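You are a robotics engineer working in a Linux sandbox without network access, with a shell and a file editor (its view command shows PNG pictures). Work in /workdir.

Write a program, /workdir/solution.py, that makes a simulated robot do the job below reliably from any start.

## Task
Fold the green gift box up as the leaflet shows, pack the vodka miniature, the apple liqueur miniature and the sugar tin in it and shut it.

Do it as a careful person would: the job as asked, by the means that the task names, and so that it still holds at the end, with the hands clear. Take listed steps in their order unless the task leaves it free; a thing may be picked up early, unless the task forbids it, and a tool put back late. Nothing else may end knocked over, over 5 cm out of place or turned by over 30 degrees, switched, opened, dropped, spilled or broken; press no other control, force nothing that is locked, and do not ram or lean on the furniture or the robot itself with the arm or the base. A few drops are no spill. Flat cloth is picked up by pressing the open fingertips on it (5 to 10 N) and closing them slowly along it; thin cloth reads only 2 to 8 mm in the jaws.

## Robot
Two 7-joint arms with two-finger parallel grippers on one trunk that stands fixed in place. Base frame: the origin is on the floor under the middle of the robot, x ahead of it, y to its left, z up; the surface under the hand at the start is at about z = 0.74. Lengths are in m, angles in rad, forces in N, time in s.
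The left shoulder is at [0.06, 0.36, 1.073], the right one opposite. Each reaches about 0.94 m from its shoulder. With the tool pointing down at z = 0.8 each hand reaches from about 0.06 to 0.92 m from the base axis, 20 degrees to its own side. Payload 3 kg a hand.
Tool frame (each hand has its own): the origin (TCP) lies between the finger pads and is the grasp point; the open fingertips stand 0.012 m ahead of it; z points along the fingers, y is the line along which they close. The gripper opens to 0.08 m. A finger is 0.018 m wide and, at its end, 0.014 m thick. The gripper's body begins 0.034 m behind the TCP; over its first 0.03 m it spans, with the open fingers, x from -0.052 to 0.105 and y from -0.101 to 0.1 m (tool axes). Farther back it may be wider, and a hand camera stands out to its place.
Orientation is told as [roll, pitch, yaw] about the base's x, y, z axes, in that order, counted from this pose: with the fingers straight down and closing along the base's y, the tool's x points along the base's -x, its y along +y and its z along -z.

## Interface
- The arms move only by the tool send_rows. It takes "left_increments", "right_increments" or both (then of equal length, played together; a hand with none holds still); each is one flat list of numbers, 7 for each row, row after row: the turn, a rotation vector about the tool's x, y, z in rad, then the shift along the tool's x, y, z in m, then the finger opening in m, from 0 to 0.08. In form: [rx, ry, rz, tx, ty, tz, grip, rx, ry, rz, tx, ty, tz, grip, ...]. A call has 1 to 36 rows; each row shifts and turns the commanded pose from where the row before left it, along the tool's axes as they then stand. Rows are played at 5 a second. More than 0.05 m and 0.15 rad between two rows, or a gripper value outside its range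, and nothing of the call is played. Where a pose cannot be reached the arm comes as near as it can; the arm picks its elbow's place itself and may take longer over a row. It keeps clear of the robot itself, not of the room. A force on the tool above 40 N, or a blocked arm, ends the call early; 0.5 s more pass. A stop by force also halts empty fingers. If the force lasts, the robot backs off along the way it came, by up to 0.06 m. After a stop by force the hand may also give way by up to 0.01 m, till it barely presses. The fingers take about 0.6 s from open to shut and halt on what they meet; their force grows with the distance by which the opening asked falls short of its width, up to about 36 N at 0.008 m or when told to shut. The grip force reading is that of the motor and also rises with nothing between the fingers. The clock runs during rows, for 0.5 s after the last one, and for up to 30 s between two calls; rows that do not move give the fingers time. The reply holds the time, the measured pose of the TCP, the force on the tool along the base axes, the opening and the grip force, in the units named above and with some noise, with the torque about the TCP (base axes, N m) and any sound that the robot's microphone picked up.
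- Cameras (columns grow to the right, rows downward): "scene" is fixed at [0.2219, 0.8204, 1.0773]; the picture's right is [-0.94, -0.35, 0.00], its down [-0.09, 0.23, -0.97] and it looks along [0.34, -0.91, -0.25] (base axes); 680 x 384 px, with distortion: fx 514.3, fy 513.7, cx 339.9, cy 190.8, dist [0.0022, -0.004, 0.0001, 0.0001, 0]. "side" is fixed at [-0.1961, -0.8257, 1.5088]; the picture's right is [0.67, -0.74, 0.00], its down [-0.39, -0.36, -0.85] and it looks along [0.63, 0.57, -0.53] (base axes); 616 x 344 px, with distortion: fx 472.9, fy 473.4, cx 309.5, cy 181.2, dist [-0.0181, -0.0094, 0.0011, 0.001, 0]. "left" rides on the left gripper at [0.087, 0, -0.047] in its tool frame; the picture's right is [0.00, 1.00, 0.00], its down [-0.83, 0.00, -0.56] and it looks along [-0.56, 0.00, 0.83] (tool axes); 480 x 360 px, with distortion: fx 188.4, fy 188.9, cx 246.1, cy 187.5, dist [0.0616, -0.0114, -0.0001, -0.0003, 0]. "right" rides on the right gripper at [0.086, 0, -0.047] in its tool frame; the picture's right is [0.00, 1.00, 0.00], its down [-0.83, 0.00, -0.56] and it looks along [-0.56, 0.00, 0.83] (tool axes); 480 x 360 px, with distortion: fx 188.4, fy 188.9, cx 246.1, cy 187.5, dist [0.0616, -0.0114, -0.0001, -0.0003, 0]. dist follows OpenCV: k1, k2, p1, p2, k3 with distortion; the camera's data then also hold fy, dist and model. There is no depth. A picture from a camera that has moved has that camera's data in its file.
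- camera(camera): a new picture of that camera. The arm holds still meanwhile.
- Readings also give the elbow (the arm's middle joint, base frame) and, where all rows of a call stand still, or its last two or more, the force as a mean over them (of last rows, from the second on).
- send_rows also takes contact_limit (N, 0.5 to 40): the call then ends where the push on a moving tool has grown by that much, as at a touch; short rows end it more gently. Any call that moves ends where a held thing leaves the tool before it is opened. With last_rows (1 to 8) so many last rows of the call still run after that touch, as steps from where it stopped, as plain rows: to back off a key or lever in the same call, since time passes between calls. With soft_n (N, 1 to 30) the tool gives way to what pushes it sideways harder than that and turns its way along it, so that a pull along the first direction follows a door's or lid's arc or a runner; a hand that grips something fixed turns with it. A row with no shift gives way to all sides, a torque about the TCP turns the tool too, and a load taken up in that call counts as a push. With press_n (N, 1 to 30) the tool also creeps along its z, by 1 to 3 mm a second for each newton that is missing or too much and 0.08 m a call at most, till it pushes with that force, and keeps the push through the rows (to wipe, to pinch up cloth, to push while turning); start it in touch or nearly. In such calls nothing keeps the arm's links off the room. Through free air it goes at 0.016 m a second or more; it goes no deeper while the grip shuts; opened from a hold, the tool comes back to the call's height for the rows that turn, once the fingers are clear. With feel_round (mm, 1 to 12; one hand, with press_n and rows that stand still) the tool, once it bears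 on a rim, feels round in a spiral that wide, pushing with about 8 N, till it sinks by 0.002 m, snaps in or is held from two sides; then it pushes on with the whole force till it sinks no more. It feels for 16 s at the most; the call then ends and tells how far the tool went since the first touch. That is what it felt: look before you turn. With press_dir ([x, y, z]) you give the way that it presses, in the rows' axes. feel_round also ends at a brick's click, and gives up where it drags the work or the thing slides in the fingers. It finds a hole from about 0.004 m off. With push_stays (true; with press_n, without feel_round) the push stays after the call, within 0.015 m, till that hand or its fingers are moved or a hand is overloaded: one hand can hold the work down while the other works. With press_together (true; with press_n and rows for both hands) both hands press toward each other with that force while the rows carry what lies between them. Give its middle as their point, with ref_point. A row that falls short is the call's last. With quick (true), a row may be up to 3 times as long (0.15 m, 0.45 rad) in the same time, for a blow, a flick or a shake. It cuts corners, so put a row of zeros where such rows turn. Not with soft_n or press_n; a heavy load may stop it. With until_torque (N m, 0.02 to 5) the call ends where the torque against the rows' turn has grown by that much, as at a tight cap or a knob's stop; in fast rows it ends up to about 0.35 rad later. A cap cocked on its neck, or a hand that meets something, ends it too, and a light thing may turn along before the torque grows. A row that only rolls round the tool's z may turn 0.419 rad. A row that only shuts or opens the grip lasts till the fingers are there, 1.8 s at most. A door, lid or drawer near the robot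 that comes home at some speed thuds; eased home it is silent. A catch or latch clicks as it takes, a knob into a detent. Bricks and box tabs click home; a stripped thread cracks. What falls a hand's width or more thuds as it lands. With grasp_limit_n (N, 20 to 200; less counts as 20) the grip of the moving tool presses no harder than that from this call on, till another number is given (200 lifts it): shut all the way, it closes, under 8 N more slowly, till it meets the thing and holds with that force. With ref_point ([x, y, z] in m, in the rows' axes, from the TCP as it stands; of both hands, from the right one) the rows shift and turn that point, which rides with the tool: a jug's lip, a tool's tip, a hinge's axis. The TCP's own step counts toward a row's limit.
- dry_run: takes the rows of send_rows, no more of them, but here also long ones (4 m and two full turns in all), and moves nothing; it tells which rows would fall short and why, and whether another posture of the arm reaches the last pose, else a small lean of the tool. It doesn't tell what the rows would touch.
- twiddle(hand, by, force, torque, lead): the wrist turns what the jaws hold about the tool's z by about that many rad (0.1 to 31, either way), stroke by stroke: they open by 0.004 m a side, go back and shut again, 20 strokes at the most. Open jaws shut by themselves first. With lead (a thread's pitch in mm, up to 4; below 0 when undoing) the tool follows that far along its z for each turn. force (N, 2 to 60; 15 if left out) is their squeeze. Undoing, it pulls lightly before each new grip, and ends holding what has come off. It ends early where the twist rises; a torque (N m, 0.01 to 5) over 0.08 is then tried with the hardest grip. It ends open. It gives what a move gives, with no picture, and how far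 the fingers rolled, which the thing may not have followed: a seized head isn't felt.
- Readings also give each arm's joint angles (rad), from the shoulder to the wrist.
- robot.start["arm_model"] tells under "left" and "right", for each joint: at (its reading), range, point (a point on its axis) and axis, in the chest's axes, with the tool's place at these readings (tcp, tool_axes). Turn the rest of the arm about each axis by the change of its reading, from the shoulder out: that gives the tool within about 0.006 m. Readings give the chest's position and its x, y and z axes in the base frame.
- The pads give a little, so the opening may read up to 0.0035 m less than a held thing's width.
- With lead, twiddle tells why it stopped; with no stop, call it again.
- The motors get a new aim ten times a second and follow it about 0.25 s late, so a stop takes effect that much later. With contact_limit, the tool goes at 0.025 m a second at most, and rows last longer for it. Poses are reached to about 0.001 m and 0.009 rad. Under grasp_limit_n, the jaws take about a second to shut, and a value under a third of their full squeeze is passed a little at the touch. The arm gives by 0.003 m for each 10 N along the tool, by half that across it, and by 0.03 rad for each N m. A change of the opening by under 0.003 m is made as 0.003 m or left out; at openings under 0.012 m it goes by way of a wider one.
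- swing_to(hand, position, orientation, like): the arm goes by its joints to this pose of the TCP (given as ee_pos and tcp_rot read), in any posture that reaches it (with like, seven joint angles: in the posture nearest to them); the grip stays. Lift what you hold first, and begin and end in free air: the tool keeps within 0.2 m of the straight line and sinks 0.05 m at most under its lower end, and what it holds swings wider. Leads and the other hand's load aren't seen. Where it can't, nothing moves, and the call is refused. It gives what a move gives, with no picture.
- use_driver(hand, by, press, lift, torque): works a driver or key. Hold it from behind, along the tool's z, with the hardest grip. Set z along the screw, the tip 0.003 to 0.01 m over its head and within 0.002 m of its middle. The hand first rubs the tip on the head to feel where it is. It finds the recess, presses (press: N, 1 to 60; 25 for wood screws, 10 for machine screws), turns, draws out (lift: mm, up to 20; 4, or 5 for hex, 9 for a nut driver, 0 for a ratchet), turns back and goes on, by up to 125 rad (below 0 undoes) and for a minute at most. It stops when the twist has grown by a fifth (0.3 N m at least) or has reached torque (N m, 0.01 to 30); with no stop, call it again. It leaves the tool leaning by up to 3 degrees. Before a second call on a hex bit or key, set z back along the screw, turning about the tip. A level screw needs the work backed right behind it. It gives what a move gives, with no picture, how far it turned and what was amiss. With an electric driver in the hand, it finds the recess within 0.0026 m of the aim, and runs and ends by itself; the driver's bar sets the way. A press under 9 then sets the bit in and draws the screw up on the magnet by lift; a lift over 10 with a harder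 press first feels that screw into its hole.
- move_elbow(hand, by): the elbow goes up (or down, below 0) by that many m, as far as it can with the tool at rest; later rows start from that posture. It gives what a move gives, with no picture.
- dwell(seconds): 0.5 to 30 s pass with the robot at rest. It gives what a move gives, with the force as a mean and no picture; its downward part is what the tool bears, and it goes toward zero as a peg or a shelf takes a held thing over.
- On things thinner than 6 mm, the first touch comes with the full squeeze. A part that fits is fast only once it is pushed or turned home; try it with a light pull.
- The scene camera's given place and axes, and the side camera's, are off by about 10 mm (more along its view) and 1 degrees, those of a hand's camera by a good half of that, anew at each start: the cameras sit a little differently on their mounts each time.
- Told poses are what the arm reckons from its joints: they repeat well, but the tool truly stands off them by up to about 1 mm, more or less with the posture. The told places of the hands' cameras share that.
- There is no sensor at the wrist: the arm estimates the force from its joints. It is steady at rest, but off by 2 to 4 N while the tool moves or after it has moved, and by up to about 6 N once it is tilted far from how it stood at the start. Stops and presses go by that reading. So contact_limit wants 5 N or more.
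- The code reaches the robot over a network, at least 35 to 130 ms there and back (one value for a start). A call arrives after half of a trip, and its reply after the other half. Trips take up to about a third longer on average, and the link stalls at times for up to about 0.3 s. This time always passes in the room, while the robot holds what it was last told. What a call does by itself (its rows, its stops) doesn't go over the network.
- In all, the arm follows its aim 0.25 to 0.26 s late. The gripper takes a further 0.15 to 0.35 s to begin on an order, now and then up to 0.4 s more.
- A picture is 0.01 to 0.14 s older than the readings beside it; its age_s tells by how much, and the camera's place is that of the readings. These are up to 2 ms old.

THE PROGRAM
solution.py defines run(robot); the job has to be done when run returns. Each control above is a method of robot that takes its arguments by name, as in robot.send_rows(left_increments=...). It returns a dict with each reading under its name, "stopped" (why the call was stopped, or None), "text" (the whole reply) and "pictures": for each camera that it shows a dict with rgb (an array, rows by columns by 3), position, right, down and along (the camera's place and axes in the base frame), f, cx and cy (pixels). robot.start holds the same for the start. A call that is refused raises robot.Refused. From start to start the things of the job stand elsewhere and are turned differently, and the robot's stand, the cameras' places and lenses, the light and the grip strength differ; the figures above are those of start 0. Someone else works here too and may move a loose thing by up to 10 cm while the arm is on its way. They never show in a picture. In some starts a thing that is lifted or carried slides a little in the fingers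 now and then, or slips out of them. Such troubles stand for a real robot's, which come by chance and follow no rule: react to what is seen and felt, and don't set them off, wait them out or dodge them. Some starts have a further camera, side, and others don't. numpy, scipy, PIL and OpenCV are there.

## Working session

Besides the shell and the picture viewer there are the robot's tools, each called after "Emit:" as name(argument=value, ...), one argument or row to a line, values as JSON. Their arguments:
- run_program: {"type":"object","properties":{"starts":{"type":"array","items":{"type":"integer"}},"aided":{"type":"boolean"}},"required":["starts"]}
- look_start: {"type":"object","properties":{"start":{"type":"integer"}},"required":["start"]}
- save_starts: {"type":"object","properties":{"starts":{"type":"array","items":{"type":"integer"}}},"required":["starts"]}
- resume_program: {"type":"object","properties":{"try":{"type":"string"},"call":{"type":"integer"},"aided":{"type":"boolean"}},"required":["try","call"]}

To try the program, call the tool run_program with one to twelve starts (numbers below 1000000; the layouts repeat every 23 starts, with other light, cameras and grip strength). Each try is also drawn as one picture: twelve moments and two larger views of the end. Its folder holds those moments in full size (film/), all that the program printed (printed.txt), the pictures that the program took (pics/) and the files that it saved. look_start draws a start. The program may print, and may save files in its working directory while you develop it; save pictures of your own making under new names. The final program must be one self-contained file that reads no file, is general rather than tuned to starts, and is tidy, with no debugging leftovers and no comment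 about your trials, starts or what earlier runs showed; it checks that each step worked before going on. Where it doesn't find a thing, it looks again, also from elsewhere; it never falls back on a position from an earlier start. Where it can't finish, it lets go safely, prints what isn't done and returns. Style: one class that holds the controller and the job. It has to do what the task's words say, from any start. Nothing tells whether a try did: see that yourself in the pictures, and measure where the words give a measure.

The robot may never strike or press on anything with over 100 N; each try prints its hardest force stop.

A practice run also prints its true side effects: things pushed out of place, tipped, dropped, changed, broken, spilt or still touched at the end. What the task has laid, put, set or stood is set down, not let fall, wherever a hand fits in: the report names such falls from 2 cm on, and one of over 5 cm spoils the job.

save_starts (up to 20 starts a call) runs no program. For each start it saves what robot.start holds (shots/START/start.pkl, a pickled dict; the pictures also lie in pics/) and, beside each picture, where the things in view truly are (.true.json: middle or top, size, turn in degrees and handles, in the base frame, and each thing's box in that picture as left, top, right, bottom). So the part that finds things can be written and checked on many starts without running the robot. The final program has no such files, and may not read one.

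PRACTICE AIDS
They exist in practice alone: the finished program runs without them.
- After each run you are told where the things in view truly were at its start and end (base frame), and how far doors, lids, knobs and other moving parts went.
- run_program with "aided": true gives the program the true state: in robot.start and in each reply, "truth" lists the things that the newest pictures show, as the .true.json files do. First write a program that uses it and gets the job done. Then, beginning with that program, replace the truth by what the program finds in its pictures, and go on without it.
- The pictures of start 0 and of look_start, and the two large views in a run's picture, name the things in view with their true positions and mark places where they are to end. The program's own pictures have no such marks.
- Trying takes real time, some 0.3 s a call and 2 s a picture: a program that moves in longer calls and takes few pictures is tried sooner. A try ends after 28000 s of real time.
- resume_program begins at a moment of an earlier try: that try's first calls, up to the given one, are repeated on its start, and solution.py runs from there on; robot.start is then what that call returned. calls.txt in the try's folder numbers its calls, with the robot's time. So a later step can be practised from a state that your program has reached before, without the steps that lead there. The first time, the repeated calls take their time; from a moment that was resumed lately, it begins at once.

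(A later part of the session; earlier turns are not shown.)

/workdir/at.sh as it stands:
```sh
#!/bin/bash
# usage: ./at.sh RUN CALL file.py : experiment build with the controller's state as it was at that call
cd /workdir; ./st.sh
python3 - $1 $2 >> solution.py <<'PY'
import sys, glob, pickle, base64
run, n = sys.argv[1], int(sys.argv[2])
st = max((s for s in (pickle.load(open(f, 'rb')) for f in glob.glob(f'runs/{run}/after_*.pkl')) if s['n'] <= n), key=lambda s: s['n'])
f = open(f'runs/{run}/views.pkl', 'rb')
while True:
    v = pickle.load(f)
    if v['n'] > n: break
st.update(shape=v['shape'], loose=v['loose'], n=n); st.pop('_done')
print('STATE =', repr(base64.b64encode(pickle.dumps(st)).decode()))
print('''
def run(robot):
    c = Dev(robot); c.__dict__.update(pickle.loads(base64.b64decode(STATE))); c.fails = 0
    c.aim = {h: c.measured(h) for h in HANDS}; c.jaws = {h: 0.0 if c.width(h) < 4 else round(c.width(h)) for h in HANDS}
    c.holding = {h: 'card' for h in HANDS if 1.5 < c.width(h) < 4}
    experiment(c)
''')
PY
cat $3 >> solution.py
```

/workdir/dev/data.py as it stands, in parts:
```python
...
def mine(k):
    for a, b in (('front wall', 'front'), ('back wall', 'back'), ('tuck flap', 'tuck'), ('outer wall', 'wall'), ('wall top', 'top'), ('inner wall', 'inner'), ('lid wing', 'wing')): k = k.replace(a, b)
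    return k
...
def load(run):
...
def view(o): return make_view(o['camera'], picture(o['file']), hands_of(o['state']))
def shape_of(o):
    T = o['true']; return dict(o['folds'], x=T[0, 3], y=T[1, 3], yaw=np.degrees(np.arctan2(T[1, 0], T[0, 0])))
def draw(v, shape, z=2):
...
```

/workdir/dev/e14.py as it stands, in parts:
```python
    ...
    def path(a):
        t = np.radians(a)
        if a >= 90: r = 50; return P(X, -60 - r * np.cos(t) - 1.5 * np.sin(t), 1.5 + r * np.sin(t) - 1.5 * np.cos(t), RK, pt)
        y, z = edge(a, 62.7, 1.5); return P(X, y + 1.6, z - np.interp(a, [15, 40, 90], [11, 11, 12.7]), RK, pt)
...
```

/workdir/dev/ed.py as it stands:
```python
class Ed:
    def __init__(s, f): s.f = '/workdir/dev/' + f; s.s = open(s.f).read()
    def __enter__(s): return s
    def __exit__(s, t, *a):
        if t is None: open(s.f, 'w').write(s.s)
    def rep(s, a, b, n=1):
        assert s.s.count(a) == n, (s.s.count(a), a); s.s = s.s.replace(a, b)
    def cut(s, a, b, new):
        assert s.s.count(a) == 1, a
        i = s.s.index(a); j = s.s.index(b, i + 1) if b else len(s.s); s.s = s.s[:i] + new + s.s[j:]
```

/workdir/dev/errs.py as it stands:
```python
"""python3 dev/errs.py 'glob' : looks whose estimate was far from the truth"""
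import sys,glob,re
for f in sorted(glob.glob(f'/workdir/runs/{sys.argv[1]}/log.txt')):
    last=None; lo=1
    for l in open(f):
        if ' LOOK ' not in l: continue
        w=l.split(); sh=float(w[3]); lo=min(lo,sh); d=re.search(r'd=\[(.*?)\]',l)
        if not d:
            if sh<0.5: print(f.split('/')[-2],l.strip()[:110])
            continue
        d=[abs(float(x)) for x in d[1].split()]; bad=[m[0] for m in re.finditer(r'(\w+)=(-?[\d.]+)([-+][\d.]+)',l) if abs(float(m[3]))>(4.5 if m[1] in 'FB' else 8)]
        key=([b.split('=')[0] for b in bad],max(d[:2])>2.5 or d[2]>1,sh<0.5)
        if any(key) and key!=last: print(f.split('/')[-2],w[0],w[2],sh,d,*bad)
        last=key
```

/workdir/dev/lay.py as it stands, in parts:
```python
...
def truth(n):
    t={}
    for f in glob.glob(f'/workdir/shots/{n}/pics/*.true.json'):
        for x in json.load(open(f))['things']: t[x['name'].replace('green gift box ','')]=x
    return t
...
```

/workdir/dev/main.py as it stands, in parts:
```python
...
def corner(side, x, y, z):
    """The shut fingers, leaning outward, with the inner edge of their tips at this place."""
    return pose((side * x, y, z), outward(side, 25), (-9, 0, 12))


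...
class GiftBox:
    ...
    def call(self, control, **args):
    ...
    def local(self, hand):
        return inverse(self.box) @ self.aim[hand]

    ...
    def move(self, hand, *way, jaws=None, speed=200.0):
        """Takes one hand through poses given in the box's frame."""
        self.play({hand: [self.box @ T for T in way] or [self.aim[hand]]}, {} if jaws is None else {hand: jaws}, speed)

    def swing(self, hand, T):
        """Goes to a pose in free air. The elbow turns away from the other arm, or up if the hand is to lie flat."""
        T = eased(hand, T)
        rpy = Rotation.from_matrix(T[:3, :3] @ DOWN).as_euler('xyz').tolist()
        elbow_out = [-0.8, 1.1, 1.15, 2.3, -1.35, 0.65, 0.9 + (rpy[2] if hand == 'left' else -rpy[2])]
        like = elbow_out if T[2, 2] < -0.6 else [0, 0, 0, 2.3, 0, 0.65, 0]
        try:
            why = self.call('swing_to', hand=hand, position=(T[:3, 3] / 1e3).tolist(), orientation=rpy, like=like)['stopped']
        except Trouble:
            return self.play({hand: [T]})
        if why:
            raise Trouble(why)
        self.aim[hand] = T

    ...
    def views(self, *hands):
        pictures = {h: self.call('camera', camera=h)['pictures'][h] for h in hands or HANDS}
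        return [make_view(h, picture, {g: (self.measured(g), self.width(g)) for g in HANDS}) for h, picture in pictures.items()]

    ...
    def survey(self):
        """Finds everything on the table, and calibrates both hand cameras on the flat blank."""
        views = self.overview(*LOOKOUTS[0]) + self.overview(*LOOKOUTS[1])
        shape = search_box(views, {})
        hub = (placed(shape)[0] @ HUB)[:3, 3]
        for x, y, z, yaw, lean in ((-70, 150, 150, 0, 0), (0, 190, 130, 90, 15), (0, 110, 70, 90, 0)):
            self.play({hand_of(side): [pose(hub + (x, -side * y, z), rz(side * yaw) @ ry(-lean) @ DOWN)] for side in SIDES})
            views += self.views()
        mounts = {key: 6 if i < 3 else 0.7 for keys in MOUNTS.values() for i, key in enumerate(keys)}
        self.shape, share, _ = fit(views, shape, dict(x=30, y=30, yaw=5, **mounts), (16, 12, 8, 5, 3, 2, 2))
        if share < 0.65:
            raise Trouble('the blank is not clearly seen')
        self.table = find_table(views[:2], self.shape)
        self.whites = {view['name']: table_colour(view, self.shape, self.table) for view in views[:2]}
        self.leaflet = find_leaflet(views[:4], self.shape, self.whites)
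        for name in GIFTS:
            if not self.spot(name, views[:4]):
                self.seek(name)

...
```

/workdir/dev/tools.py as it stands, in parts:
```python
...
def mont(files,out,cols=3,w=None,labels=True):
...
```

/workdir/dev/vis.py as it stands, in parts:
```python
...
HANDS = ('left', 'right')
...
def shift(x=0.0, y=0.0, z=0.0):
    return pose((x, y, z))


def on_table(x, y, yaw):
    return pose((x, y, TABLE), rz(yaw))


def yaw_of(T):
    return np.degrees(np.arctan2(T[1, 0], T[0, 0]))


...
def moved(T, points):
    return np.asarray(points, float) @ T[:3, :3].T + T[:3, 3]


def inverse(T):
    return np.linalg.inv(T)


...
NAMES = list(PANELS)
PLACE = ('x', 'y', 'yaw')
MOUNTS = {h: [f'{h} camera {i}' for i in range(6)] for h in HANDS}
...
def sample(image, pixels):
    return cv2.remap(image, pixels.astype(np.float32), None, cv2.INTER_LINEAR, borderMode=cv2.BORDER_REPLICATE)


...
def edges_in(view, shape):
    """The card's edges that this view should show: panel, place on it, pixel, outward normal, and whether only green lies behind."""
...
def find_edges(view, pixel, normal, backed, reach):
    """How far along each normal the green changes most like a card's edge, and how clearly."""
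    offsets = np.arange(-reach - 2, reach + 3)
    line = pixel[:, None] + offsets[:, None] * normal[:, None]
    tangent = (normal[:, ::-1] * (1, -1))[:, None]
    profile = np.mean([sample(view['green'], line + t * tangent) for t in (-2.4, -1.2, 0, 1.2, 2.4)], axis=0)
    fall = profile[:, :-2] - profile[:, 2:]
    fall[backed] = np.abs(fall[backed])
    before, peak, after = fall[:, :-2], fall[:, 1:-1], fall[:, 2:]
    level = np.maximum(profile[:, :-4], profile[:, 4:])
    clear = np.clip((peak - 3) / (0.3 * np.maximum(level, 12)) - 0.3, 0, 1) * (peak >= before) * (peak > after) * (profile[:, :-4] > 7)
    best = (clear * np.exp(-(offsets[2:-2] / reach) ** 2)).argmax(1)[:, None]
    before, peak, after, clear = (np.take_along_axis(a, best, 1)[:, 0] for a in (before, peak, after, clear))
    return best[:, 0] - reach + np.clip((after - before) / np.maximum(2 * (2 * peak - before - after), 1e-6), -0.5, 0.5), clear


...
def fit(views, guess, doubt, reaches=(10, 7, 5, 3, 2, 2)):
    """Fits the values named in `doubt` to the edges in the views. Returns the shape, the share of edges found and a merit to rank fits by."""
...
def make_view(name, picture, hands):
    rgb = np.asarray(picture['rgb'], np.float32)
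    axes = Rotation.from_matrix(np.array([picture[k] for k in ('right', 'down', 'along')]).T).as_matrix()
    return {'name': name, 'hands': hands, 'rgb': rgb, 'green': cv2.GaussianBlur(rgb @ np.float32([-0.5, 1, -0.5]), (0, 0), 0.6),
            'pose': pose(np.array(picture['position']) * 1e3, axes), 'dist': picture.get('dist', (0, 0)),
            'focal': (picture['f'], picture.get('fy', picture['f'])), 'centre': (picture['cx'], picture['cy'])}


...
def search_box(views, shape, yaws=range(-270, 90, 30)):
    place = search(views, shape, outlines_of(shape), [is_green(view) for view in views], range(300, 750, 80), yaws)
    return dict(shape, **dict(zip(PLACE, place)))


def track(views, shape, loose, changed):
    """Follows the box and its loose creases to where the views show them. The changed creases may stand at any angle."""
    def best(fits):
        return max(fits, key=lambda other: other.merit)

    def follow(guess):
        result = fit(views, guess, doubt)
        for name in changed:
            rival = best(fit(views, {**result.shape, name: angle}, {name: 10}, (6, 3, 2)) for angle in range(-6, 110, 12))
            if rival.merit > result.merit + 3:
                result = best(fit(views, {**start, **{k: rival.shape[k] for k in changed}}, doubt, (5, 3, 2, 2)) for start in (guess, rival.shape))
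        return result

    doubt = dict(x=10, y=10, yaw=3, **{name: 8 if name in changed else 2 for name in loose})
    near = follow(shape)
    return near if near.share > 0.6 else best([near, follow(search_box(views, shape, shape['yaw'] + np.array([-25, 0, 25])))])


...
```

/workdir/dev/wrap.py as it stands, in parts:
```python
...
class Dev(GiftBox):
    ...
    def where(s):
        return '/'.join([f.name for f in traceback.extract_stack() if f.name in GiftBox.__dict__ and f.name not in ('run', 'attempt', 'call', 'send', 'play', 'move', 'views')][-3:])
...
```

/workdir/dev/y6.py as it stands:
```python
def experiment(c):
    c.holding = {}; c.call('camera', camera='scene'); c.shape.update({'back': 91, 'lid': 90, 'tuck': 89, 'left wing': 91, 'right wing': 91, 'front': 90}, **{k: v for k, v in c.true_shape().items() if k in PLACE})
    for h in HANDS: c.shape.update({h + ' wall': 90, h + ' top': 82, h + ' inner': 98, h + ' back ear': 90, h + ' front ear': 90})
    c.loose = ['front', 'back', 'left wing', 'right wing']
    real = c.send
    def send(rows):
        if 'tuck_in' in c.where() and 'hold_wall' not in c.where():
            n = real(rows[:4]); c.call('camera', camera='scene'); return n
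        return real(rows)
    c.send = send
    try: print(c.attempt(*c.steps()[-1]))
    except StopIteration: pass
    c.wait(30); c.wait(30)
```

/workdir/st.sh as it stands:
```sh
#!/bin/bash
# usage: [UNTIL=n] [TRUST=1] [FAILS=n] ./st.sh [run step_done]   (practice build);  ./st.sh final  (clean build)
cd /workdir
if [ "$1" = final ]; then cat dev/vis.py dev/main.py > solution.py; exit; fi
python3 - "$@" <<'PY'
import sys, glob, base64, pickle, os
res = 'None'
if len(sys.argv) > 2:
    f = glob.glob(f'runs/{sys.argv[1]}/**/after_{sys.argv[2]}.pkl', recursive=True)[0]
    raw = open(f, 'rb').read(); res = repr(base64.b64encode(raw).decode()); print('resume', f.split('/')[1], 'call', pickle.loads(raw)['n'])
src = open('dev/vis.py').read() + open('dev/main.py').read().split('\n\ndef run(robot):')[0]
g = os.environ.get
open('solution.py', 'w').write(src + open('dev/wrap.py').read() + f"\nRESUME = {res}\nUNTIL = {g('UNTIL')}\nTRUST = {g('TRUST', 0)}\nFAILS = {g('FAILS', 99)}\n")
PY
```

```bash
cd /workdir; cd dev; python3 - <<'E'
from ed import Ed
with Ed('main.py') as e:
    e.rep("else [0, 0, 0, 2.3, 0, 0.65, 0]", "else [0, 0, 0, 2.5, 1.6, 0.9, -1.0]")
E
cat > z3.py <<'E'
def experiment(c):
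    def show(what):
        c.call('camera', camera='scene'); c.views('left')
        print(what, {k: (np.round(moved(inverse(c.box), np.array(v['centre']) * 1e3)).astype(int).tolist(), v.get('now')) for k, v in c.truth.items() if v['at'] >= c.n - 1 and k in ('left back ear', 'back wall', 'lid', 'front wall', 'left inner wall', 'right back ear')})
    show('lifted')
    c.move('left', corner(-1, 169.5, 88, 22), corner(-1, 149, 88, 22), speed=120); show('under')
    c.move('right', shift(z=-80) @ c.local('right'), speed=80); show('down')
E
cd ..; ./at.sh 070_start11 138 dev/z3.py; python3 dev/errs.py '070*' | tail -12 | cut -c1-200; for r in runs/069* runs/070*; do echo $r $(grep -m1 "LOOK raise_front" $r/log.txt | cut -c1-80); done
```

```text
070_start17 #414 shut_lid/watch/look 0.75 [1.5, 1.7, 0.1] tuck=93.7+8.4
070_start2 #394 shut_lid/tuck_in/look 0.47 [0.4, 0.1, 0.0]
070_start2 #411 shut_lid/watch/look 0.74 [0.2, 0.9, 0.2] tuck=92.5+9.6
070_start2 #424 shut_lid/watch/look 0.67 [0.3, 4.1, 0.2] tuck=88.5+13.6
070_start21 #177 close_right_side/raise_back/look 0.75 [0.1, 3.2, 0.0]
070_start21 #439 shut_lid/watch/look 0.66 [0.2, 4.2, 0.0]
070_start4 #51 raise_front/crease/look 0.83 [0.1, 0.2, 0.0] F=88.0+14.0 lfe=-12.7+9.7 rfe=-12.7+12.7
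070_start4 #67 fold_ears/look 0.77 [0.5, 0.7, 0.0] lfe=-12.7+10.8 rfe=-12.7+13.3
070_start4 #81 fold_ears/crease/look 0.82 [0.3, 0.5, 0.0] lfe=-12.7+10.8
070_start4 #198 close_left_side/watch/look 0.85 [0.1, 0.7, 0.1] lbe=72.4+10.3
070_start4 #241 close_left_side/watch/look 0.67 [0.1, 1.8, 0.0] lt=46.4+8.9 li=65.1-10.2
070_start7 #134 fold_ears/crease/look 0.82 [0.7, 0.1, 0.0] rfe=92.7-8.4
runs/069_start0 #85 LOOK raise_front/watch/look 0.78 0.5s d=[ 0.2 -0.1 0. ]
runs/069_start10 #69 LOOK raise_front/watch/look 0.80 0.5s d=[ 0.1 0.1 -0. ]
runs/069_start11 #32 LOOK raise_front/watch/look 0.78 0.5s d=[-0.6 -2.4 -0.1]
runs/069_start20 #110 LOOK raise_front/watch/look 0.83 0.5s d=[-0. -0. -0.]
runs/069_start21 #39 LOOK raise_front/watch/look 0.77 0.4s d=[ 0.6 -1. -0.2]
runs/069_start22 #31 LOOK raise_front/watch/look 0.79 0.5s d=[-0.5 0.4 0.1]
runs/069_start3 #73 LOOK raise_front/watch/look 0.80 0.6s d=[-0.8 -0.4 0. ]
runs/069_start5 #32 LOOK raise_front/watch/look 0.81 0.5s d=[ 0. -0.3 0.1]
runs/070_start1 #31 LOOK raise_front/watch/look 0.78 0.4s d=[-0. -0.2 -0.1]
runs/070_start11 #32 LOOK raise_front/watch/look 0.79 0.5s d=[ 0.1 -2.4 -0.1]
runs/070_start17 #37 LOOK raise_front/watch/look 0.79 0.4s d=[-0.6 -0.2 0. ]
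runs/070_start2 #38 LOOK raise_front/watch/look 0.80 0.4s d=[-0.2 -0.3 -0. ]
runs/070_start21 #39 LOOK raise_front/watch/look 0.77 0.4s d=[ 0.8 -0.8 -0.1]
runs/070_start4 #31 LOOK raise_front/watch/look 0.81 0.4s d=[ 0.5 0.5 -0. ]
runs/070_start6 #37 LOOK raise_front/watch/look 0.79 0.4s d=[-0.7 0.1 0.1]
runs/070_start7 #38 LOOK raise_front/watch/look 0.82 0.5s d=[-0.8 -0.1 0.1]
```

Emit:
resume_program(
  try="070_start11",
  call=138,
  aided=true,
)

```text
start 11: the program ran to its end; ended at 310 s after 8 calls; force stops 0; side effects: gift box front is still touched; gift box left back ear is still touched; picture: runs/073_start11/film.png
truly, at the start (base frame, m): green gift box middle [0.403, 0.173, 0.741], turned -111.0 degrees; vodka miniature middle [0.317, -0.129, 0.75], turned -10.0 degrees; green gift box inside top [0.406, 0.172, 0.743], turned -111.0 degrees; apple liqueur miniature middle [0.438, -0.104, 0.75], turned -62.0 degrees; sugar tin middle [0.524, 0.457, 0.749], turned 175.0 degrees; green gift box right lid wing middle [0.534, -0.001, 0.741], turned to 0.0 degrees (shut 90.0, open 0.0); green gift box right back ear middle [0.442, 0.021, 0.741], turned to 0.0 degrees (shut 90.0, open 0.0); green gift box right inner wall middle [0.329, -0.017, 0.741], turned to 0.0 degrees (shut 90.0, open 0.0); green gift box right wall top middle [0.341, 0.015, 0.741], turned to 0.0 degrees (shut 90.0, open 0.0); green gift box right outer wall middle [0.354, 0.047, 0.741], turned to 0.0 degrees (shut 90.0, open 0.0); green gift box lid middle [0.575, 0.107, 0.741], turned to -0.0 degrees (shut 90.0, open 0.0); green gift box back wall middle [0.489, 0.14, 0.741], turned to -0.0 degrees (shut 90.0, open 0.0); green gift box left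 inner wall middle [0.476, 0.364, 0.741], turned to 0.0 degrees (shut 90.0, open 0.0); green gift box left wall top middle [0.464, 0.332, 0.741], turned to 0.0 degrees (shut 90.0, open 0.0); green gift box tuck flap middle [0.656, 0.075, 0.741], turned to -0.0 degrees (shut 90.0, open 0.0); green gift box left outer wall middle [0.451, 0.299, 0.741], turned to 0.0 degrees (shut 90.0, open 0.0)
truly, at the end (base frame, m): green gift box middle [0.403, 0.199, 0.744], turned -93.0 degrees; vodka miniature middle [0.317, -0.129, 0.75], turned -10.0 degrees; green gift box inside top [0.407, 0.199, 0.746], turned -93.0 degrees; apple liqueur miniature middle [0.438, -0.104, 0.75], turned -62.0 degrees; sugar tin middle [0.524, 0.457, 0.749], turned 175.0 degrees; green gift box front wall middle [0.341, 0.202, 0.773], turned to 92.2 degrees (shut 90.0, open 0.0); green gift box left back ear middle [0.5, 0.319, 0.76], turned to 26.5 degrees (shut 90.0, open 0.0); green gift box right front ear middle [0.364, 0.103, 0.772], turned to 94.2 degrees (shut 90.0, open 0.0); green gift box left wall top middle [0.411, 0.369, 0.744], turned to -0.4 degrees (shut 90.0, open 0.0); green gift box left outer wall middle [0.409, 0.334, 0.744], turned to 0.1 degrees (shut 90.0, open 0.0); green gift box left inner wall middle [0.412, 0.403, 0.744], turned to -0.5 degrees (shut 90.0, open 0.0); green gift box left lid wing middle [0.593, 0.306, 0.752], turned to 1.3 degrees (shut 90.0, open 0.0); green gift box right outer wall middle [0.396, 0.068, 0.758], turned to 26.3 degrees (shut 90.0, open 0.0); green gift box right wall top middle [0.394, 0.037, 0.774], turned to 7.4 degrees (shut 90.0, open 0.0); green gift box left front ear middle [0.341, 0.329, 0.772], turned to -12.9 degrees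 (shut 90.0, open 0.0); green gift box back wall middle [0.496, 0.195, 0.748], turned to -0.1 degrees (shut 90.0, open 0.0)
truly, parts that move: green gift box right lid wing turns from 90 (shut) to 0 (open) degrees: 0 at the start, 0 to 0.1 on the way, 0.1 at the end; green gift box right back ear turns from 90 (shut) to 0 (open) degrees: 0 at the start, 0 to 144.8 on the way, 85.2 at the end; green gift box right inner wall turns from 90 (shut) to 0 (open) degrees: 0 at the start, -0.8 to 11.2 on the way, 4.7 at the end; green gift box right wall top turns from 90 (shut) to 0 (open) degrees: 0 at the start, -1.4 to 16 on the way, 7.4 at the end; green gift box right outer wall turns from 90 (shut) to 0 (open) degrees: 0 at the start, -6.4 to 53.7 on the way, 26.3 at the end; green gift box lid turns from 90 (shut) to 0 (open) degrees: -0 at the start, -0 to 0.2 on the way, 0 at the end; green gift box back wall turns from 90 (shut) to 0 (open) degrees: -0 at the start, -0.3 to 0.6 on the way, -0.1 at the end; green gift box left inner wall turns from 90 (shut) to 0 (open) degrees: 0 at the start, -0.8 to 0.2 on the way, -0.5 at the end
lifted {'back wall': ([-2, 89, 47], 0.0), 'left inner wall': ([-207, -1, 68], 0.2), 'front wall': ([-2, -61, 113], 77.3), 'left back ear': ([-131, 88, 48], 1.2)}
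under {'back wall': ([-2, 88, 46], 0.6), 'left inner wall': ([-206, -4, 54], -0.8), 'front wall': ([-3, -62, 112], 76.8), 'left back ear': ([-130, 88, 47], 1.6)}
down {'back wall': ([-3, 93, 8], -0.1), 'left inner wall': ([-207, 1, 4], -0.5), 'front wall': ([-3, -62, 33], 92.2), 'left back ear': ([-127, 92, 20], 26.5)}
```

```bash
cd /workdir; grep -v come_in runs/070_start11/log.txt | awk '{n=substr($1,2)+0} (n>=170 && n<=200)' | grep LOOK | cut -c1-200; cat dev/ov.py; EST=1 python3 dev/ov.py 070_start11 145 180
```

```text
#180 LOOK fold_ears/watch/look 0.79 1.0s d=[-0.3 -2.9 -0.1] lfe=-12.9-0.6 lbe=88.5+6.4 rfe=94.2-9.1 rbe=85.2+5.1 rt=7.3+5.0 ri=4.7-4.7
#184 LOOK hold_front/hover/look 0.66 0.1s d=[-0.2 -2.7 -0.1] rfe=94.2-9.2 rbe=85.2+4.6 rt=7.3+7.1 ri=4.7-4.7
#188 LOOK fold_ears/look 0.67 0.1s d=[ 0.4 -2.1 -0. ] rfe=94.2-9.6 rbe=85.2+4.0 rt=7.3+7.1 ri=4.7-4.7
#194 LOOK fold_ears/crease/look 0.70 0.4s d=[ 0.7 -1.7 -0.3] lfe=87.8+5.7 rfe=94.2-9.1 rbe=85.1+3.7 rt=7.3+7.1 ri=4.7-4.7
"""python3 dev/ov.py RUN n n ... : overlays of the true shape (EST=1: the estimate before that look) on the views taken at these calls, cropped to the box"""
import sys; sys.path.insert(0,'/workdir/dev')
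from data import *
from tools import mont
O=load(sys.argv[1]); ims=[]
for o in O:
    if o['n'] in map(int,sys.argv[2:]):
        s=dict(o['shape'])
        if 'true' in o and not os.environ.get('EST'):
            s.update({k:v for k,v in shape_of(o).items() if k in PLACE}); s.update({mine(k):v['now'] for k,v in o['truth'].items() if 'now' in v and v['at']>=o['n']-1})
        v=view(o); im=draw(v,s,3); P=edges_in(v,s)[2]*3
        if len(P) and not os.environ.get('FULL'):
            c=(P.min(0)+P.max(0))/2; r=(np.ptp(P,axis=0)*(1,4/3)).max()*0.55; im=cv2.getRectSubPix(im,(int(2*r),int(1.5*r)),tuple(map(float,c)))
        ims.append(cv2.resize(im,(800,600),interpolation=cv2.INTER_AREA))
mont(ims,'/workdir/v/m.png',2,int(os.environ.get('W',750)))
```

View /workdir/v/m.png

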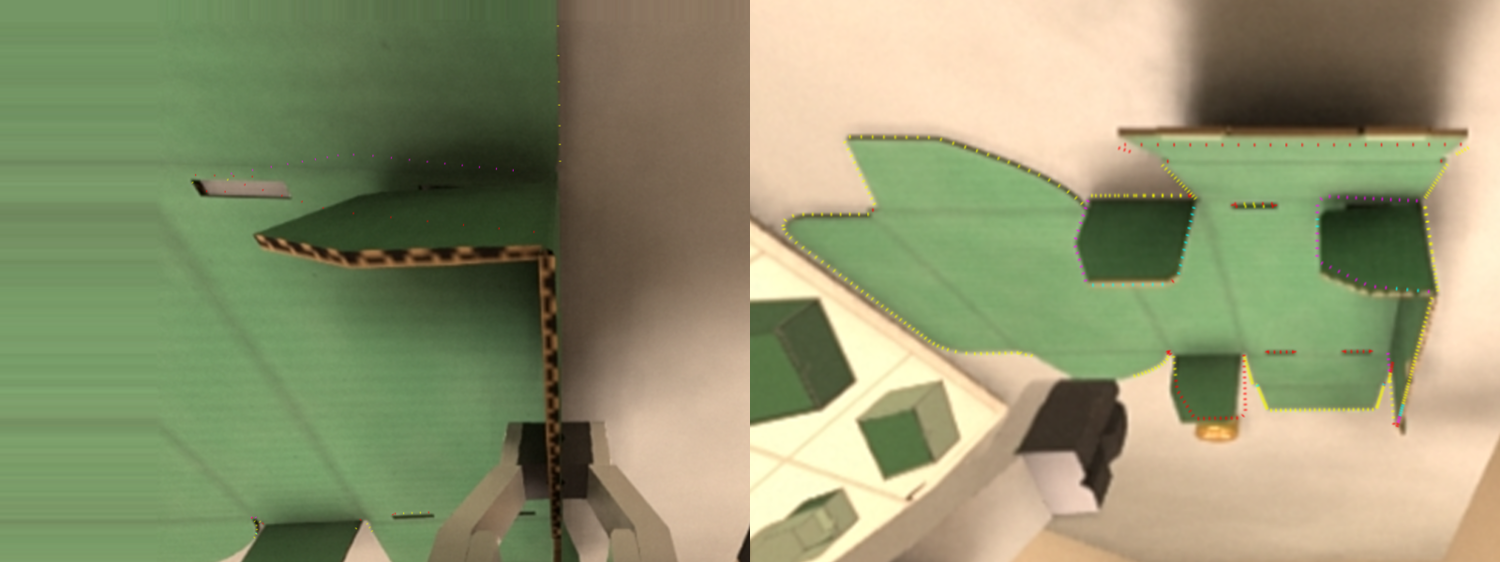

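```bash
cd /workdir; cat dev/data.py; python3 - <<'E'
import sys; sys.path.insert(0,'/workdir/dev')
from data import *
from tools import mont
O={o['n']:o for o in load('070_start11')}
print({n:round(O[n]['shape'].get('left back ear',0),1) for n in (144,152,160,168,179)})
vs=[view(O[144]),view(O[145])]; s=O[144]['shape']
r=track(vs,s,O[144]['loose'],('left back ear',)); print(r.share,r.merit,r.shape['left back ear'])
for a in range(-6,110,12):
    f=fit(vs,{**r.shape,'left back ear':a},{'left back ear':10},(6,3,2)); print(a,round(f.shape['left back ear'],1),round(f.merit,1))
print({k:round(v,2) for k,v in s.items() if 'camera' in k})
mont([draw(vs[0],r.shape,3)[100:800,300:1300],draw(vs[0],{**r.shape,'left back ear':88.5},3)[100:800,300:1300]],'v/m.png',2,800)
E
```

```text
import sys, glob, json, pickle, cv2, numpy as np
sys.path.insert(0, '/workdir/dev')
from vis import *
def mine(k):
    for a, b in (('front wall', 'front'), ('back wall', 'back'), ('tuck flap', 'tuck'), ('outer wall', 'wall'), ('wall top', 'top'), ('inner wall', 'inner'), ('lid wing', 'wing')): k = k.replace(a, b)
    return k
def true_box(t):
    b = t['green gift box']; c = np.array(b['centre']); yaw = b['yaw']; num = []
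    for k, off in (('tuck flap', 90), ('lid', 90), ('back wall', 90), ('left inner wall', 180), ('right inner wall', 0), ('left wall top', 180), ('right wall top', 0), ('left outer wall', 180), ('right outer wall', 0), ('front wall', -90)):
        if k in t and 'pivot' in t[k] and t[k].get('at') == b.get('at'):
            v = np.array(t[k]['pivot']) - c
            d = (np.degrees(np.arctan2(v[1], v[0])) - off - yaw + 180) % 360 - 180
            if abs(d) < 1 and np.linalg.norm(v) > 0.1: num.append(d)
    if num: yaw += np.mean(num)
    return pose([c[0] * 1e3, c[1] * 1e3, TABLE], rz(yaw))
def picture(f):
    p = {k: np.array(v) if isinstance(v, list) else v for k, v in json.load(open(f[:-4] + '.json')).items()}
    p['rgb'] = cv2.imread(f)[..., ::-1].copy(); return p
def load(run):
    d = glob.glob(f'/workdir/runs/{run}')[0]; out = []
    with open(glob.glob(d + '/**/views.pkl', recursive=True)[0], 'rb') as f:
        while True:
            try: out.append(pickle.load(f))
            except EOFError: break
    fs = [f for f in sorted(glob.glob(d + '/pics/*.png'), key=lambda f: int(f.split('/')[-1].split('_')[0])) if '/000_' not in f][-len(out):]
    for o, f in zip(out, fs):
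        assert o['camera'] in f.split('/')[-1]
        o['file'] = f
        if 'green gift box' in o['truth']: o['true'] = true_box(o['truth']); o['folds'] = {mine(k): v['now'] for k, v in o['truth'].items() if 'now' in v}
    return out
def hands_of(st):
    return {h: (pose(np.array(st[h + '_ee_pos']) * 1e3, Rotation.from_euler('xyz', st[h + '_tcp_rot']).as_matrix() @ DOWN), st[h + '_grip_width'] * 1e3) for h in HANDS}
def view(o): return make_view(o['camera'], picture(o['file']), hands_of(o['state']))
def shape_of(o):
    T = o['true']; return dict(o['folds'], x=T[0, 3], y=T[1, 3], yaw=np.degrees(np.arctan2(T[1, 0], T[0, 0])))
def draw(v, shape, z=2):
    im = cv2.resize(np.clip(v['rgb'][..., ::-1], 0, 255).astype('u1'), None, fx=z, fy=z, interpolation=cv2.INTER_CUBIC)
    panel, local, pixel, normal, backed, size = edges_in(v, shape)
    if not len(panel): return im
    off, clear = find_edges(v, pixel, normal, backed, 2)
    for p, n, b, o, c in zip(pixel, normal, backed, off, clear):
        q = (p + .5) * z - .5; good = c > .3 and abs(o) < 1.5
        cv2.line(im, tuple((q * 16).astype(int)), tuple(((q + 3 * n) * 16).astype(int)), ((0, 255, 255) if not b else (255, 255, 0)) if good else ((0, 0, 255) if not b else (255, 0, 255)), 1, cv2.LINE_AA, 4)
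    return im
import os
RUN58 = (26, 43, 42, 11, 5, 46, 39, 44)
ITEMS = {'vodka': 'vodka miniature', 'apple': 'apple liqueur miniature', 'tin': 'sugar tin'}
def mounts(run):
    f = f'/tmp/mounts_{run}.pkl'
    if os.path.exists(f): return pickle.load(open(f, 'rb'))
    O = load(run); V = [view(o) for o in O if o['tag'] in ('over', 'cal')]
    s = search_box(V[:2], {})
    doubt = dict(x=30, y=30, yaw=5, **{k: (6 if i < 3 else 0.7) for h in HANDS for i, k in enumerate(MOUNTS[h])})
    s, share, sd = fit(V, s, doubt, (16, 12, 8, 5, 3, 2, 2))
    t = shape_of(O[4]); print(run, round(share, 2), [round(float(wrap(s[k] - t[k])), 2) for k in PLACE], [np.round([s[k] for k in MOUNTS[h]], 1) for h in HANDS])
    pickle.dump(s, open(f, 'wb')); return s
{144: 88, 152: 88, 160: 88, 168: 88, 179: np.float64(42.5)}
0.7663365729965953 119.54772817678392 42.264262363078565
-6 -6.0 95.9
6 6.0 99.4
18 18.0 103.1
30 33.6 108.1
42 42.2 119.5
54 54.8 100.7
66 68.9 102.5
78 79.4 103.7
90 93.5 112.1
102 93.7 112.1
{'left camera 0': np.float64(-0.46), 'left camera 1': np.float64(5.78), 'left camera 2': np.float64(1.53), 'left camera 3': np.float64(-0.36), 'left camera 4': np.float64(0.53), 'left camera 5': np.float64(0.12), 'right camera 0': np.float64(4.26), 'right camera 1': np.float64(2.25), 'right camera 2': np.float64(-13.82), 'right camera 3': np.float64(0.26), 'right camera 4': np.float64(0.61), 'right camera 5': np.float64(0.32)}
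```

View /workdir/v/m.png

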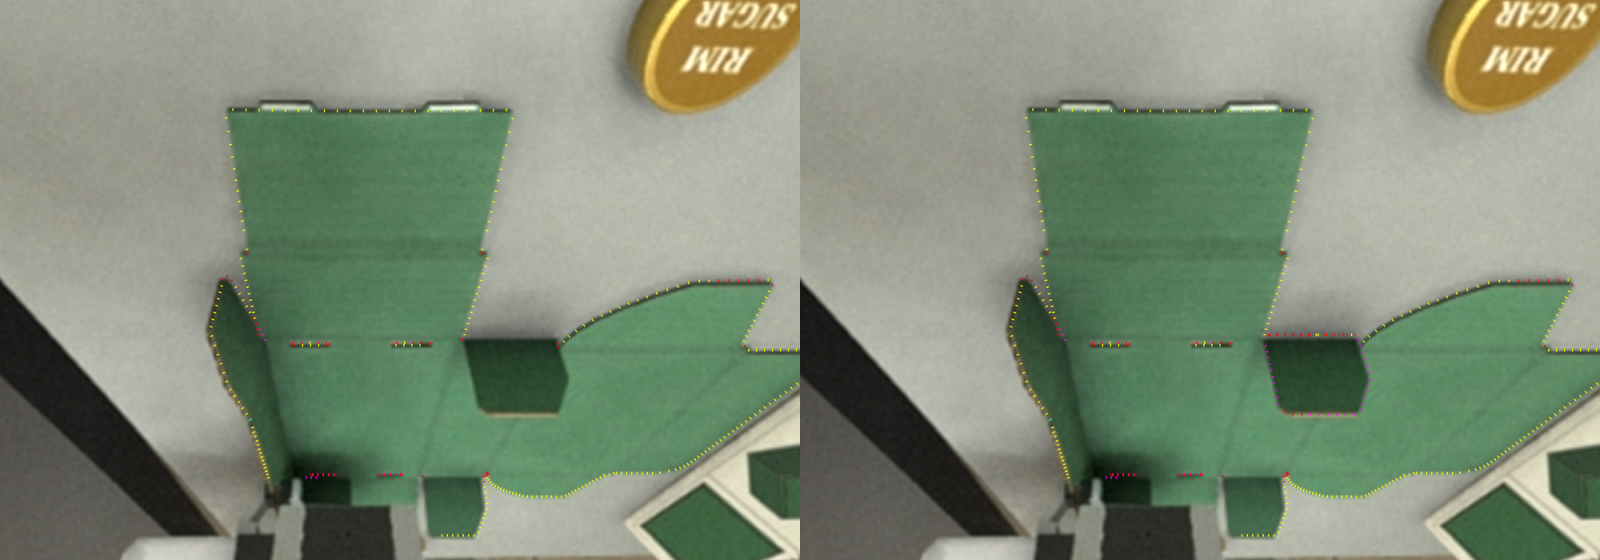

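```bash
cd /workdir
python3 - <<'E'
import sys; sys.path.insert(0,'/workdir/dev')
from data import *
np.set_printoptions(precision=0,suppress=True,linewidth=200)
O={o['n']:o for o in load('070_start11')}
vs=[view(O[144]),view(O[145])]; s=O[144]['shape']
r=track(vs,s,O[144]['loose'],('left back ear',)); v=vs[0]
panel,local,pixel,normal,backed,size=edges_in(v,{**r.shape,'left back ear':88.5})
for name in ('left back ear','left inner','left wing'):
  for i in np.where(panel==NAMES.index(name))[0][3::11]:
    line=(pixel[i]+np.arange(-5,6)[:,None]*normal[i])[None]
    print(name[5:9],local[i,:2],int(backed[i]),sample(v['green'],line)[0],sample(v['rgb'][...,1].copy(),line)[0])
E
```

```text
back [-119.  121.] 1 [26. 25. 25. 27. 30. 34. 38. 41. 41. 41. 41.] [ 70.  67.  65.  68.  84. 118. 141. 144. 143. 142. 144.]
back [-158.   95.] 1 [31. 30. 30. 28. 24. 21. 23. 32. 40. 43. 42.] [ 79.  76.  77.  77.  79. 109. 151. 147. 144. 148. 144.]
back [-132.   65.] 1 [27. 27. 26. 26. 26. 27. 32. 38. 41. 42. 43.] [ 67.  66.  68.  68.  66.  70. 101. 136. 142. 140. 141.]
back [-99.  94.] 0 [18. 18. 18. 15. 10.  7.  5.  5.  4.  4.  5.] [ 49.  48.  49.  51.  75.  97. 103. 108. 118. 124. 129.]
inne [-196.   58.] 0 [39. 39. 38. 34. 29. 21. 13.  8.  7.  7.  7.] [132. 132. 136. 136. 140. 152. 160. 163. 165. 169. 173.]
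inne [-234.   38.] 0 [41. 42. 41. 40. 36. 30. 23. 16. 11.  8.  6.] [133. 136. 137. 135. 134. 156. 214. 224. 150. 100. 115.]
inne [-234.  -18.] 0 [38. 37. 37. 34. 27. 18. 10.  6.  5.  5.  6.] [115. 118. 122. 121. 105.  80.  87. 112. 125. 132. 138.]
inne [-216.  -57.] 0 [32. 33. 34. 32. 27. 19. 11.  7.  7.  7.  6.] [116. 119. 121. 121. 122. 130. 140. 143. 146. 148. 150.]
wing [-112.  231.] 0 [44. 44. 43. 42. 39. 31. 22. 13.  9.  8.  7.] [145. 145. 146. 146. 144. 147. 164. 173. 172. 173. 174.]
wing [-146.  201.] 0 [43. 41. 36. 28. 18. 10.  7.  7.  7.  8.  8.] [149. 146. 144. 120.  83. 102. 130. 147. 161. 168. 174.]
wing [-130.  152.] 0 [45. 44. 41. 35. 26. 16.  9.  7.  8.  9.  9.] [143. 146. 144. 136. 105.  91. 137. 160. 166. 170. 176.]
```

```bash
cd /workdir; cat > dev/lookeval.py <<'E'
"""python3 dev/lookeval.py 'glob' ... : redo calibration and all looks offline; error statistics against the truth"""
import sys, os; os.environ['OMP_NUM_THREADS']=os.environ['OPENBLAS_NUM_THREADS']='1'; sys.path.insert(0,'/workdir/dev')
from data import *
import vis, multiprocessing as mp, collections
cv2.setNumThreads(1)
def one(run):
    O=load(run); cal=[view(o) for o in O if o['by'].startswith('survey') and 'seek' not in o['by']][:10]
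    s=calibrate(cal, search_box(cal[:4],{})).shape; mount={k:v for k,v in s.items() if k not in PLACE}; out=[]
    for a,b in zip(O,O[1:]):
        if b['n']==a['n']+1 and (a['camera'],b['camera'])==HANDS and b['by'].endswith('look') and 'true' in b:
            r=track([view(a),view(b)],{**b['shape'],**mount},b['loose']+[k for k in b['changed'] if k not in b['loose']],b['changed'])
            t=shape_of(b); fresh={mine(k) for k,v in b['truth'].items() if v['at']>=b['n']-1}
            d=(inverse(b['true'])@on_table(*(r.shape[k] for k in PLACE)))
            out.append((run,b['n'],b['by'].split('/')[0],r.share,(d[0,3],d[1,3],yaw_of(d)),{k:(t[k],r.shape.get(k,0)-t[k]) for k in b['changed'] if k in fresh}))
    return out
runs=sorted(os.path.basename(r) for g in sys.argv[1:] for r in glob.glob('/workdir/runs/'+g))
R=mp.Pool(2).map(one,runs,1); pickle.dump(R,open('/tmp/lookeval.pkl','wb')); A=sum(R,[])
np.set_printoptions(precision=1,suppress=True)
print('bias per run', *[f"{r[0][0].split('start')[1]}:{np.median([o[4] for o in r],0)[:2]}" for r in R if r])
D=np.array([o[4] for o in A]); print(len(A),'looks rms',np.sqrt((D**2).mean(0)).round(2).tolist(),'max',np.abs(D).max(0),'share mean %.2f min %.2f'%(np.mean([o[3] for o in A]),min(o[3] for o in A)))
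E=collections.defaultdict(list)
for o in A:
    for k,(t,e) in o[5].items(): E[k.replace('left ','').replace('right ','')+('+' if t>35 else '-')].append(e)
print(*[f'{k} n{len(v)} {np.mean(v):+.1f}~{np.std(v):.1f} max{np.abs(v).max():.0f};' for k,v in sorted(E.items())])
for o in A:
    bad={k:(t,round(float(e))) for k,(t,e) in o[5].items() if abs(e)>(15 if k.split()[-1] in ('top','inner') else 10)}
    if bad or o[3]<0.5 or np.abs(o[4][:2]).max()>3.5: print(*o[:3],round(o[3],2),np.array(o[4]),bad)
E
cd dev; python3 - <<'E'
from ed import Ed
with Ed('vis.py') as e:
    e.rep('''def track(views''','''def calibrate(views, shape):
    """Fits the flat blank's place together with the way both cameras sit on their mounts."""
    mounts = {key: 6 if i < 3 else 0.7 for keys in MOUNTS.values() for i, key in enumerate(keys)}
    return fit(views, shape, dict(x=30, y=30, yaw=5, **mounts), (16, 12, 8, 5, 3, 2, 2))


def track(views''')
with Ed('main.py') as e:
    e.cut("        mounts = {key: 6","        if share < 0.65","        self.shape, share, _ = calibrate(views, shape)\n")
E
cd ..; time python3 dev/lookeval.py '069*' '070*'
```

```text
bias per run 0:[-0.8  0.4] 10:[-0.1  0.1] 11:[ 2.1 -0.9] 20:[ 0.  -0.1] 21:[0.5 0.4] 22:[-0.7 -0.2] 3:[ 0.6 -0.1] 5:[-0.3  0.4] 1:[0.  0.3] 11:[ 1.5 -0.1] 17:[-0.3 -0.3] 2:[0.7 0.3] 21:[0.3 0.3] 4:[-0.8  0. ] 6:[-0.3  0.1] 7:[-0.  0.]
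680 looks rms [1.02, 0.68, 0.18] max [5.8 3.5 0.7] share mean 0.80 min 0.47
back ear+ n17 +1.6~16.4 max63; back ear- n32 -0.3~0.4 max1; back+ n24 -0.3~0.5 max1; back- n15 +0.3~0.6 max1; front ear+ n37 -5.7~22.6 max70; front ear- n63 +0.5~2.5 max13; front+ n15 +1.3~3.4 max14; front- n1 -1.0~0.0 max1; inner+ n9 -8.1~4.1 max14; inner- n30 -0.5~4.4 max10; lid+ n15 -1.0~1.1 max4; lid- n46 -1.5~0.7 max3; top+ n9 +6.7~3.1 max11; top- n59 +2.9~2.2 max7; tuck+ n20 +1.7~4.6 max14; tuck- n10 -0.4~0.4 max1; wall+ n9 -2.1~3.0 max6; wall- n38 -0.8~0.9 max4; wing+ n25 -4.6~0.8 max6; wing- n21 +0.0~0.6 max2;
069_start21 174 close_right_side 0.72 [-4.7  0.1  0. ] {}
069_start21 177 close_right_side 0.74 [-5.1  0.4  0.1] {}
069_start3 143 fold_ears 0.8 [ 0.4 -0.1 -0.1] {'right front ear': (86.0, -68)}
069_start3 149 fold_ears 0.77 [ 0.5  0.  -0.1] {'right front ear': (87.6, -70)}
069_start3 155 fold_ears 0.78 [ 0.4 -0.  -0.1] {'right front ear': (87.6, -70)}
069_start3 161 fold_ears 0.78 [ 0.4 -0.  -0.1] {'right front ear': (87.6, -70)}
069_start5 425 shut_lid 0.73 [ 2.9  0.4 -0.3] {'tuck': (88.3, 14)}
070_start1 462 shut_lid 0.71 [ 4.  -0.   0.2] {}
070_start11 261 close_left_side 0.7 [-0.9 -0.2 -0.1] {'left back ear': (80.3, -63)}
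070_start17 172 close_right_side 0.7 [-5.8  0.2 -0. ] {}
070_start2 394 shut_lid 0.47 [-0.1 -0.4  0.1] {}
070_start2 424 shut_lid 0.67 [ 4.1 -0.   0. ] {}
070_start21 439 shut_lid 0.66 [ 4.2  0.1 -0.1] {}
070_start4 51 raise_front 0.83 [ 0.2 -0.1 -0. ] {'front': (88.0, 14), 'right front ear': (-12.7, 13)}
070_start4 59 fold_ears 0.84 [-0.  -0.3 -0. ] {'right front ear': (-12.7, 13)}
070_start4 198 close_left_side 0.85 [-0.7 -0.1  0.1] {'left back ear': (72.4, 10)}
real	3m9.185s
user	5m40.352s
sys	0m2.555s
```

```bash
cd /workdir/dev; python3 - <<'E'
from ed import Ed
with Ed('vis.py') as e:
    e.rep('''"""How far along each normal the green changes most like a card's edge, and how clearly."""''','''"""How far along each normal the picture changes most like a card's edge, and how clearly. Green on green differs in light alone."""''')
    e.rep('''    profile = np.mean([sample(view['green'], line + t * tangent) for t in (-2.4, -1.2, 0, 1.2, 2.4)], axis=0)
''','''    green, light = (np.mean([sample(view[k], line + t * tangent) for t in (-2.4, -1.2, 0, 1.2, 2.4)], axis=0) for k in ('green', 'light'))
    profile = np.where(backed[:, None], light, green)
''')
    e.rep("(profile[:, :-4] > 7)","(green[:, :-4] > 7)")
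    e.rep("""    return {'name': name, 'hands': hands, 'rgb': rgb, 'green': cv2.GaussianBlur(rgb @ np.float32([-0.5, 1, -0.5]), (0, 0), 0.6),
""","""    green, light = (cv2.GaussianBlur(rgb @ np.float32(weights), (0, 0), 0.6) for weights in ((-0.5, 1, -0.5), (0, 0.3, 0)))
    return {'name': name, 'hands': hands, 'rgb': rgb, 'green': green, 'light': light,
""")
E
cd ..; python3 dev/lookeval.py '069*' '070*'; python3 dev/ov.py 069_start3 142 143; cp v/m.png v/a.png;  python3 dev/ov.py 070_start4 50 51; cp v/m.png v/b.png; python3 -c "
import cv2,numpy as np
cv2.imwrite('v/m.png',np.vstack([cv2.imread('v/a.png'),cv2.imread('v/b.png')]))"
```

```text
bias per run 0:[-0.8  0.4] 10:[-0.2  0.1] 11:[ 2.1 -0.9] 20:[ 0.1 -0.1] 21:[0.5 0.4] 22:[-0.7 -0.2] 3:[ 0.6 -0.1] 5:[-0.3  0.3] 1:[0.  0.3] 11:[ 1.4 -0.2] 17:[-0.3 -0.3] 2:[0.8 0.3] 21:[0.3 0.3] 4:[-0.7  0.1] 6:[-0.3  0.1] 7:[-0.1  0. ]
680 looks rms [0.97, 0.69, 0.18] max [4.1 2.9 0.8] share mean 0.80 min 0.50
back ear+ n17 -0.2~15.6 max62; back ear- n32 -0.3~0.4 max1; back+ n24 -0.2~0.3 max1; back- n15 +1.8~5.0 max20; front ear+ n37 -7.4~21.5 max70; front ear- n63 +0.1~1.6 max13; front+ n15 +0.4~0.2 max1; front- n1 -1.0~0.0 max1; inner+ n9 -12.8~2.5 max16; inner- n30 -0.2~4.5 max8; lid+ n15 -0.2~1.2 max3; lid- n46 -1.4~0.6 max3; top+ n9 +9.3~2.5 max13; top- n59 +2.8~2.2 max7; tuck+ n20 +1.1~4.3 max14; tuck- n10 -0.4~0.4 max1; wall+ n9 +0.7~2.8 max4; wall- n38 -0.8~0.9 max3; wing+ n25 -4.5~0.7 max6; wing- n21 -0.1~0.8 max2;
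069_start22 392 shut_lid 0.84 [ 0.3 -0.4  0.1] {'tuck': (88.4, 14)}
069_start3 143 fold_ears 0.78 [ 0.4 -0.1 -0.1] {'right front ear': (86.0, -68)}
069_start3 149 fold_ears 0.76 [ 0.5 -0.  -0.1] {'right front ear': (87.6, -70)}
069_start3 155 fold_ears 0.76 [ 0.4 -0.  -0.1] {'right front ear': (87.6, -70)}
069_start3 161 fold_ears 0.77 [ 0.4 -0.1 -0.1] {'right front ear': (87.6, -70)}
070_start1 462 shut_lid 0.7 [ 3.8 -0.2  0.1] {}
070_start11 224 close_right_side 0.64 [-0.5 -0.1 -0.1] {'back': (26.3, 20)}
070_start17 172 close_right_side 0.72 [-4.1  0.2 -0. ] {}
070_start17 427 shut_lid 0.67 [ 3.8 -1.1 -0.3] {}
070_start2 394 shut_lid 0.5 [ 0.8 -0.2 -0.2] {}
070_start21 200 close_left_side 0.73 [-2.3  0.8 -0.1] {'left back ear': (79.9, -62)}
070_start4 59 fold_ears 0.84 [-0.  -0.3 -0. ] {'right front ear': (-12.7, 13)}
070_start4 313 close_left_side 0.67 [-0.9  0.9  0.1] {'left inner': (70.3, -16)}
070_start7 401 close_right_side 0.78 [ 0.3 -0.   0.1] {'right inner': (62.8, -16)}
```

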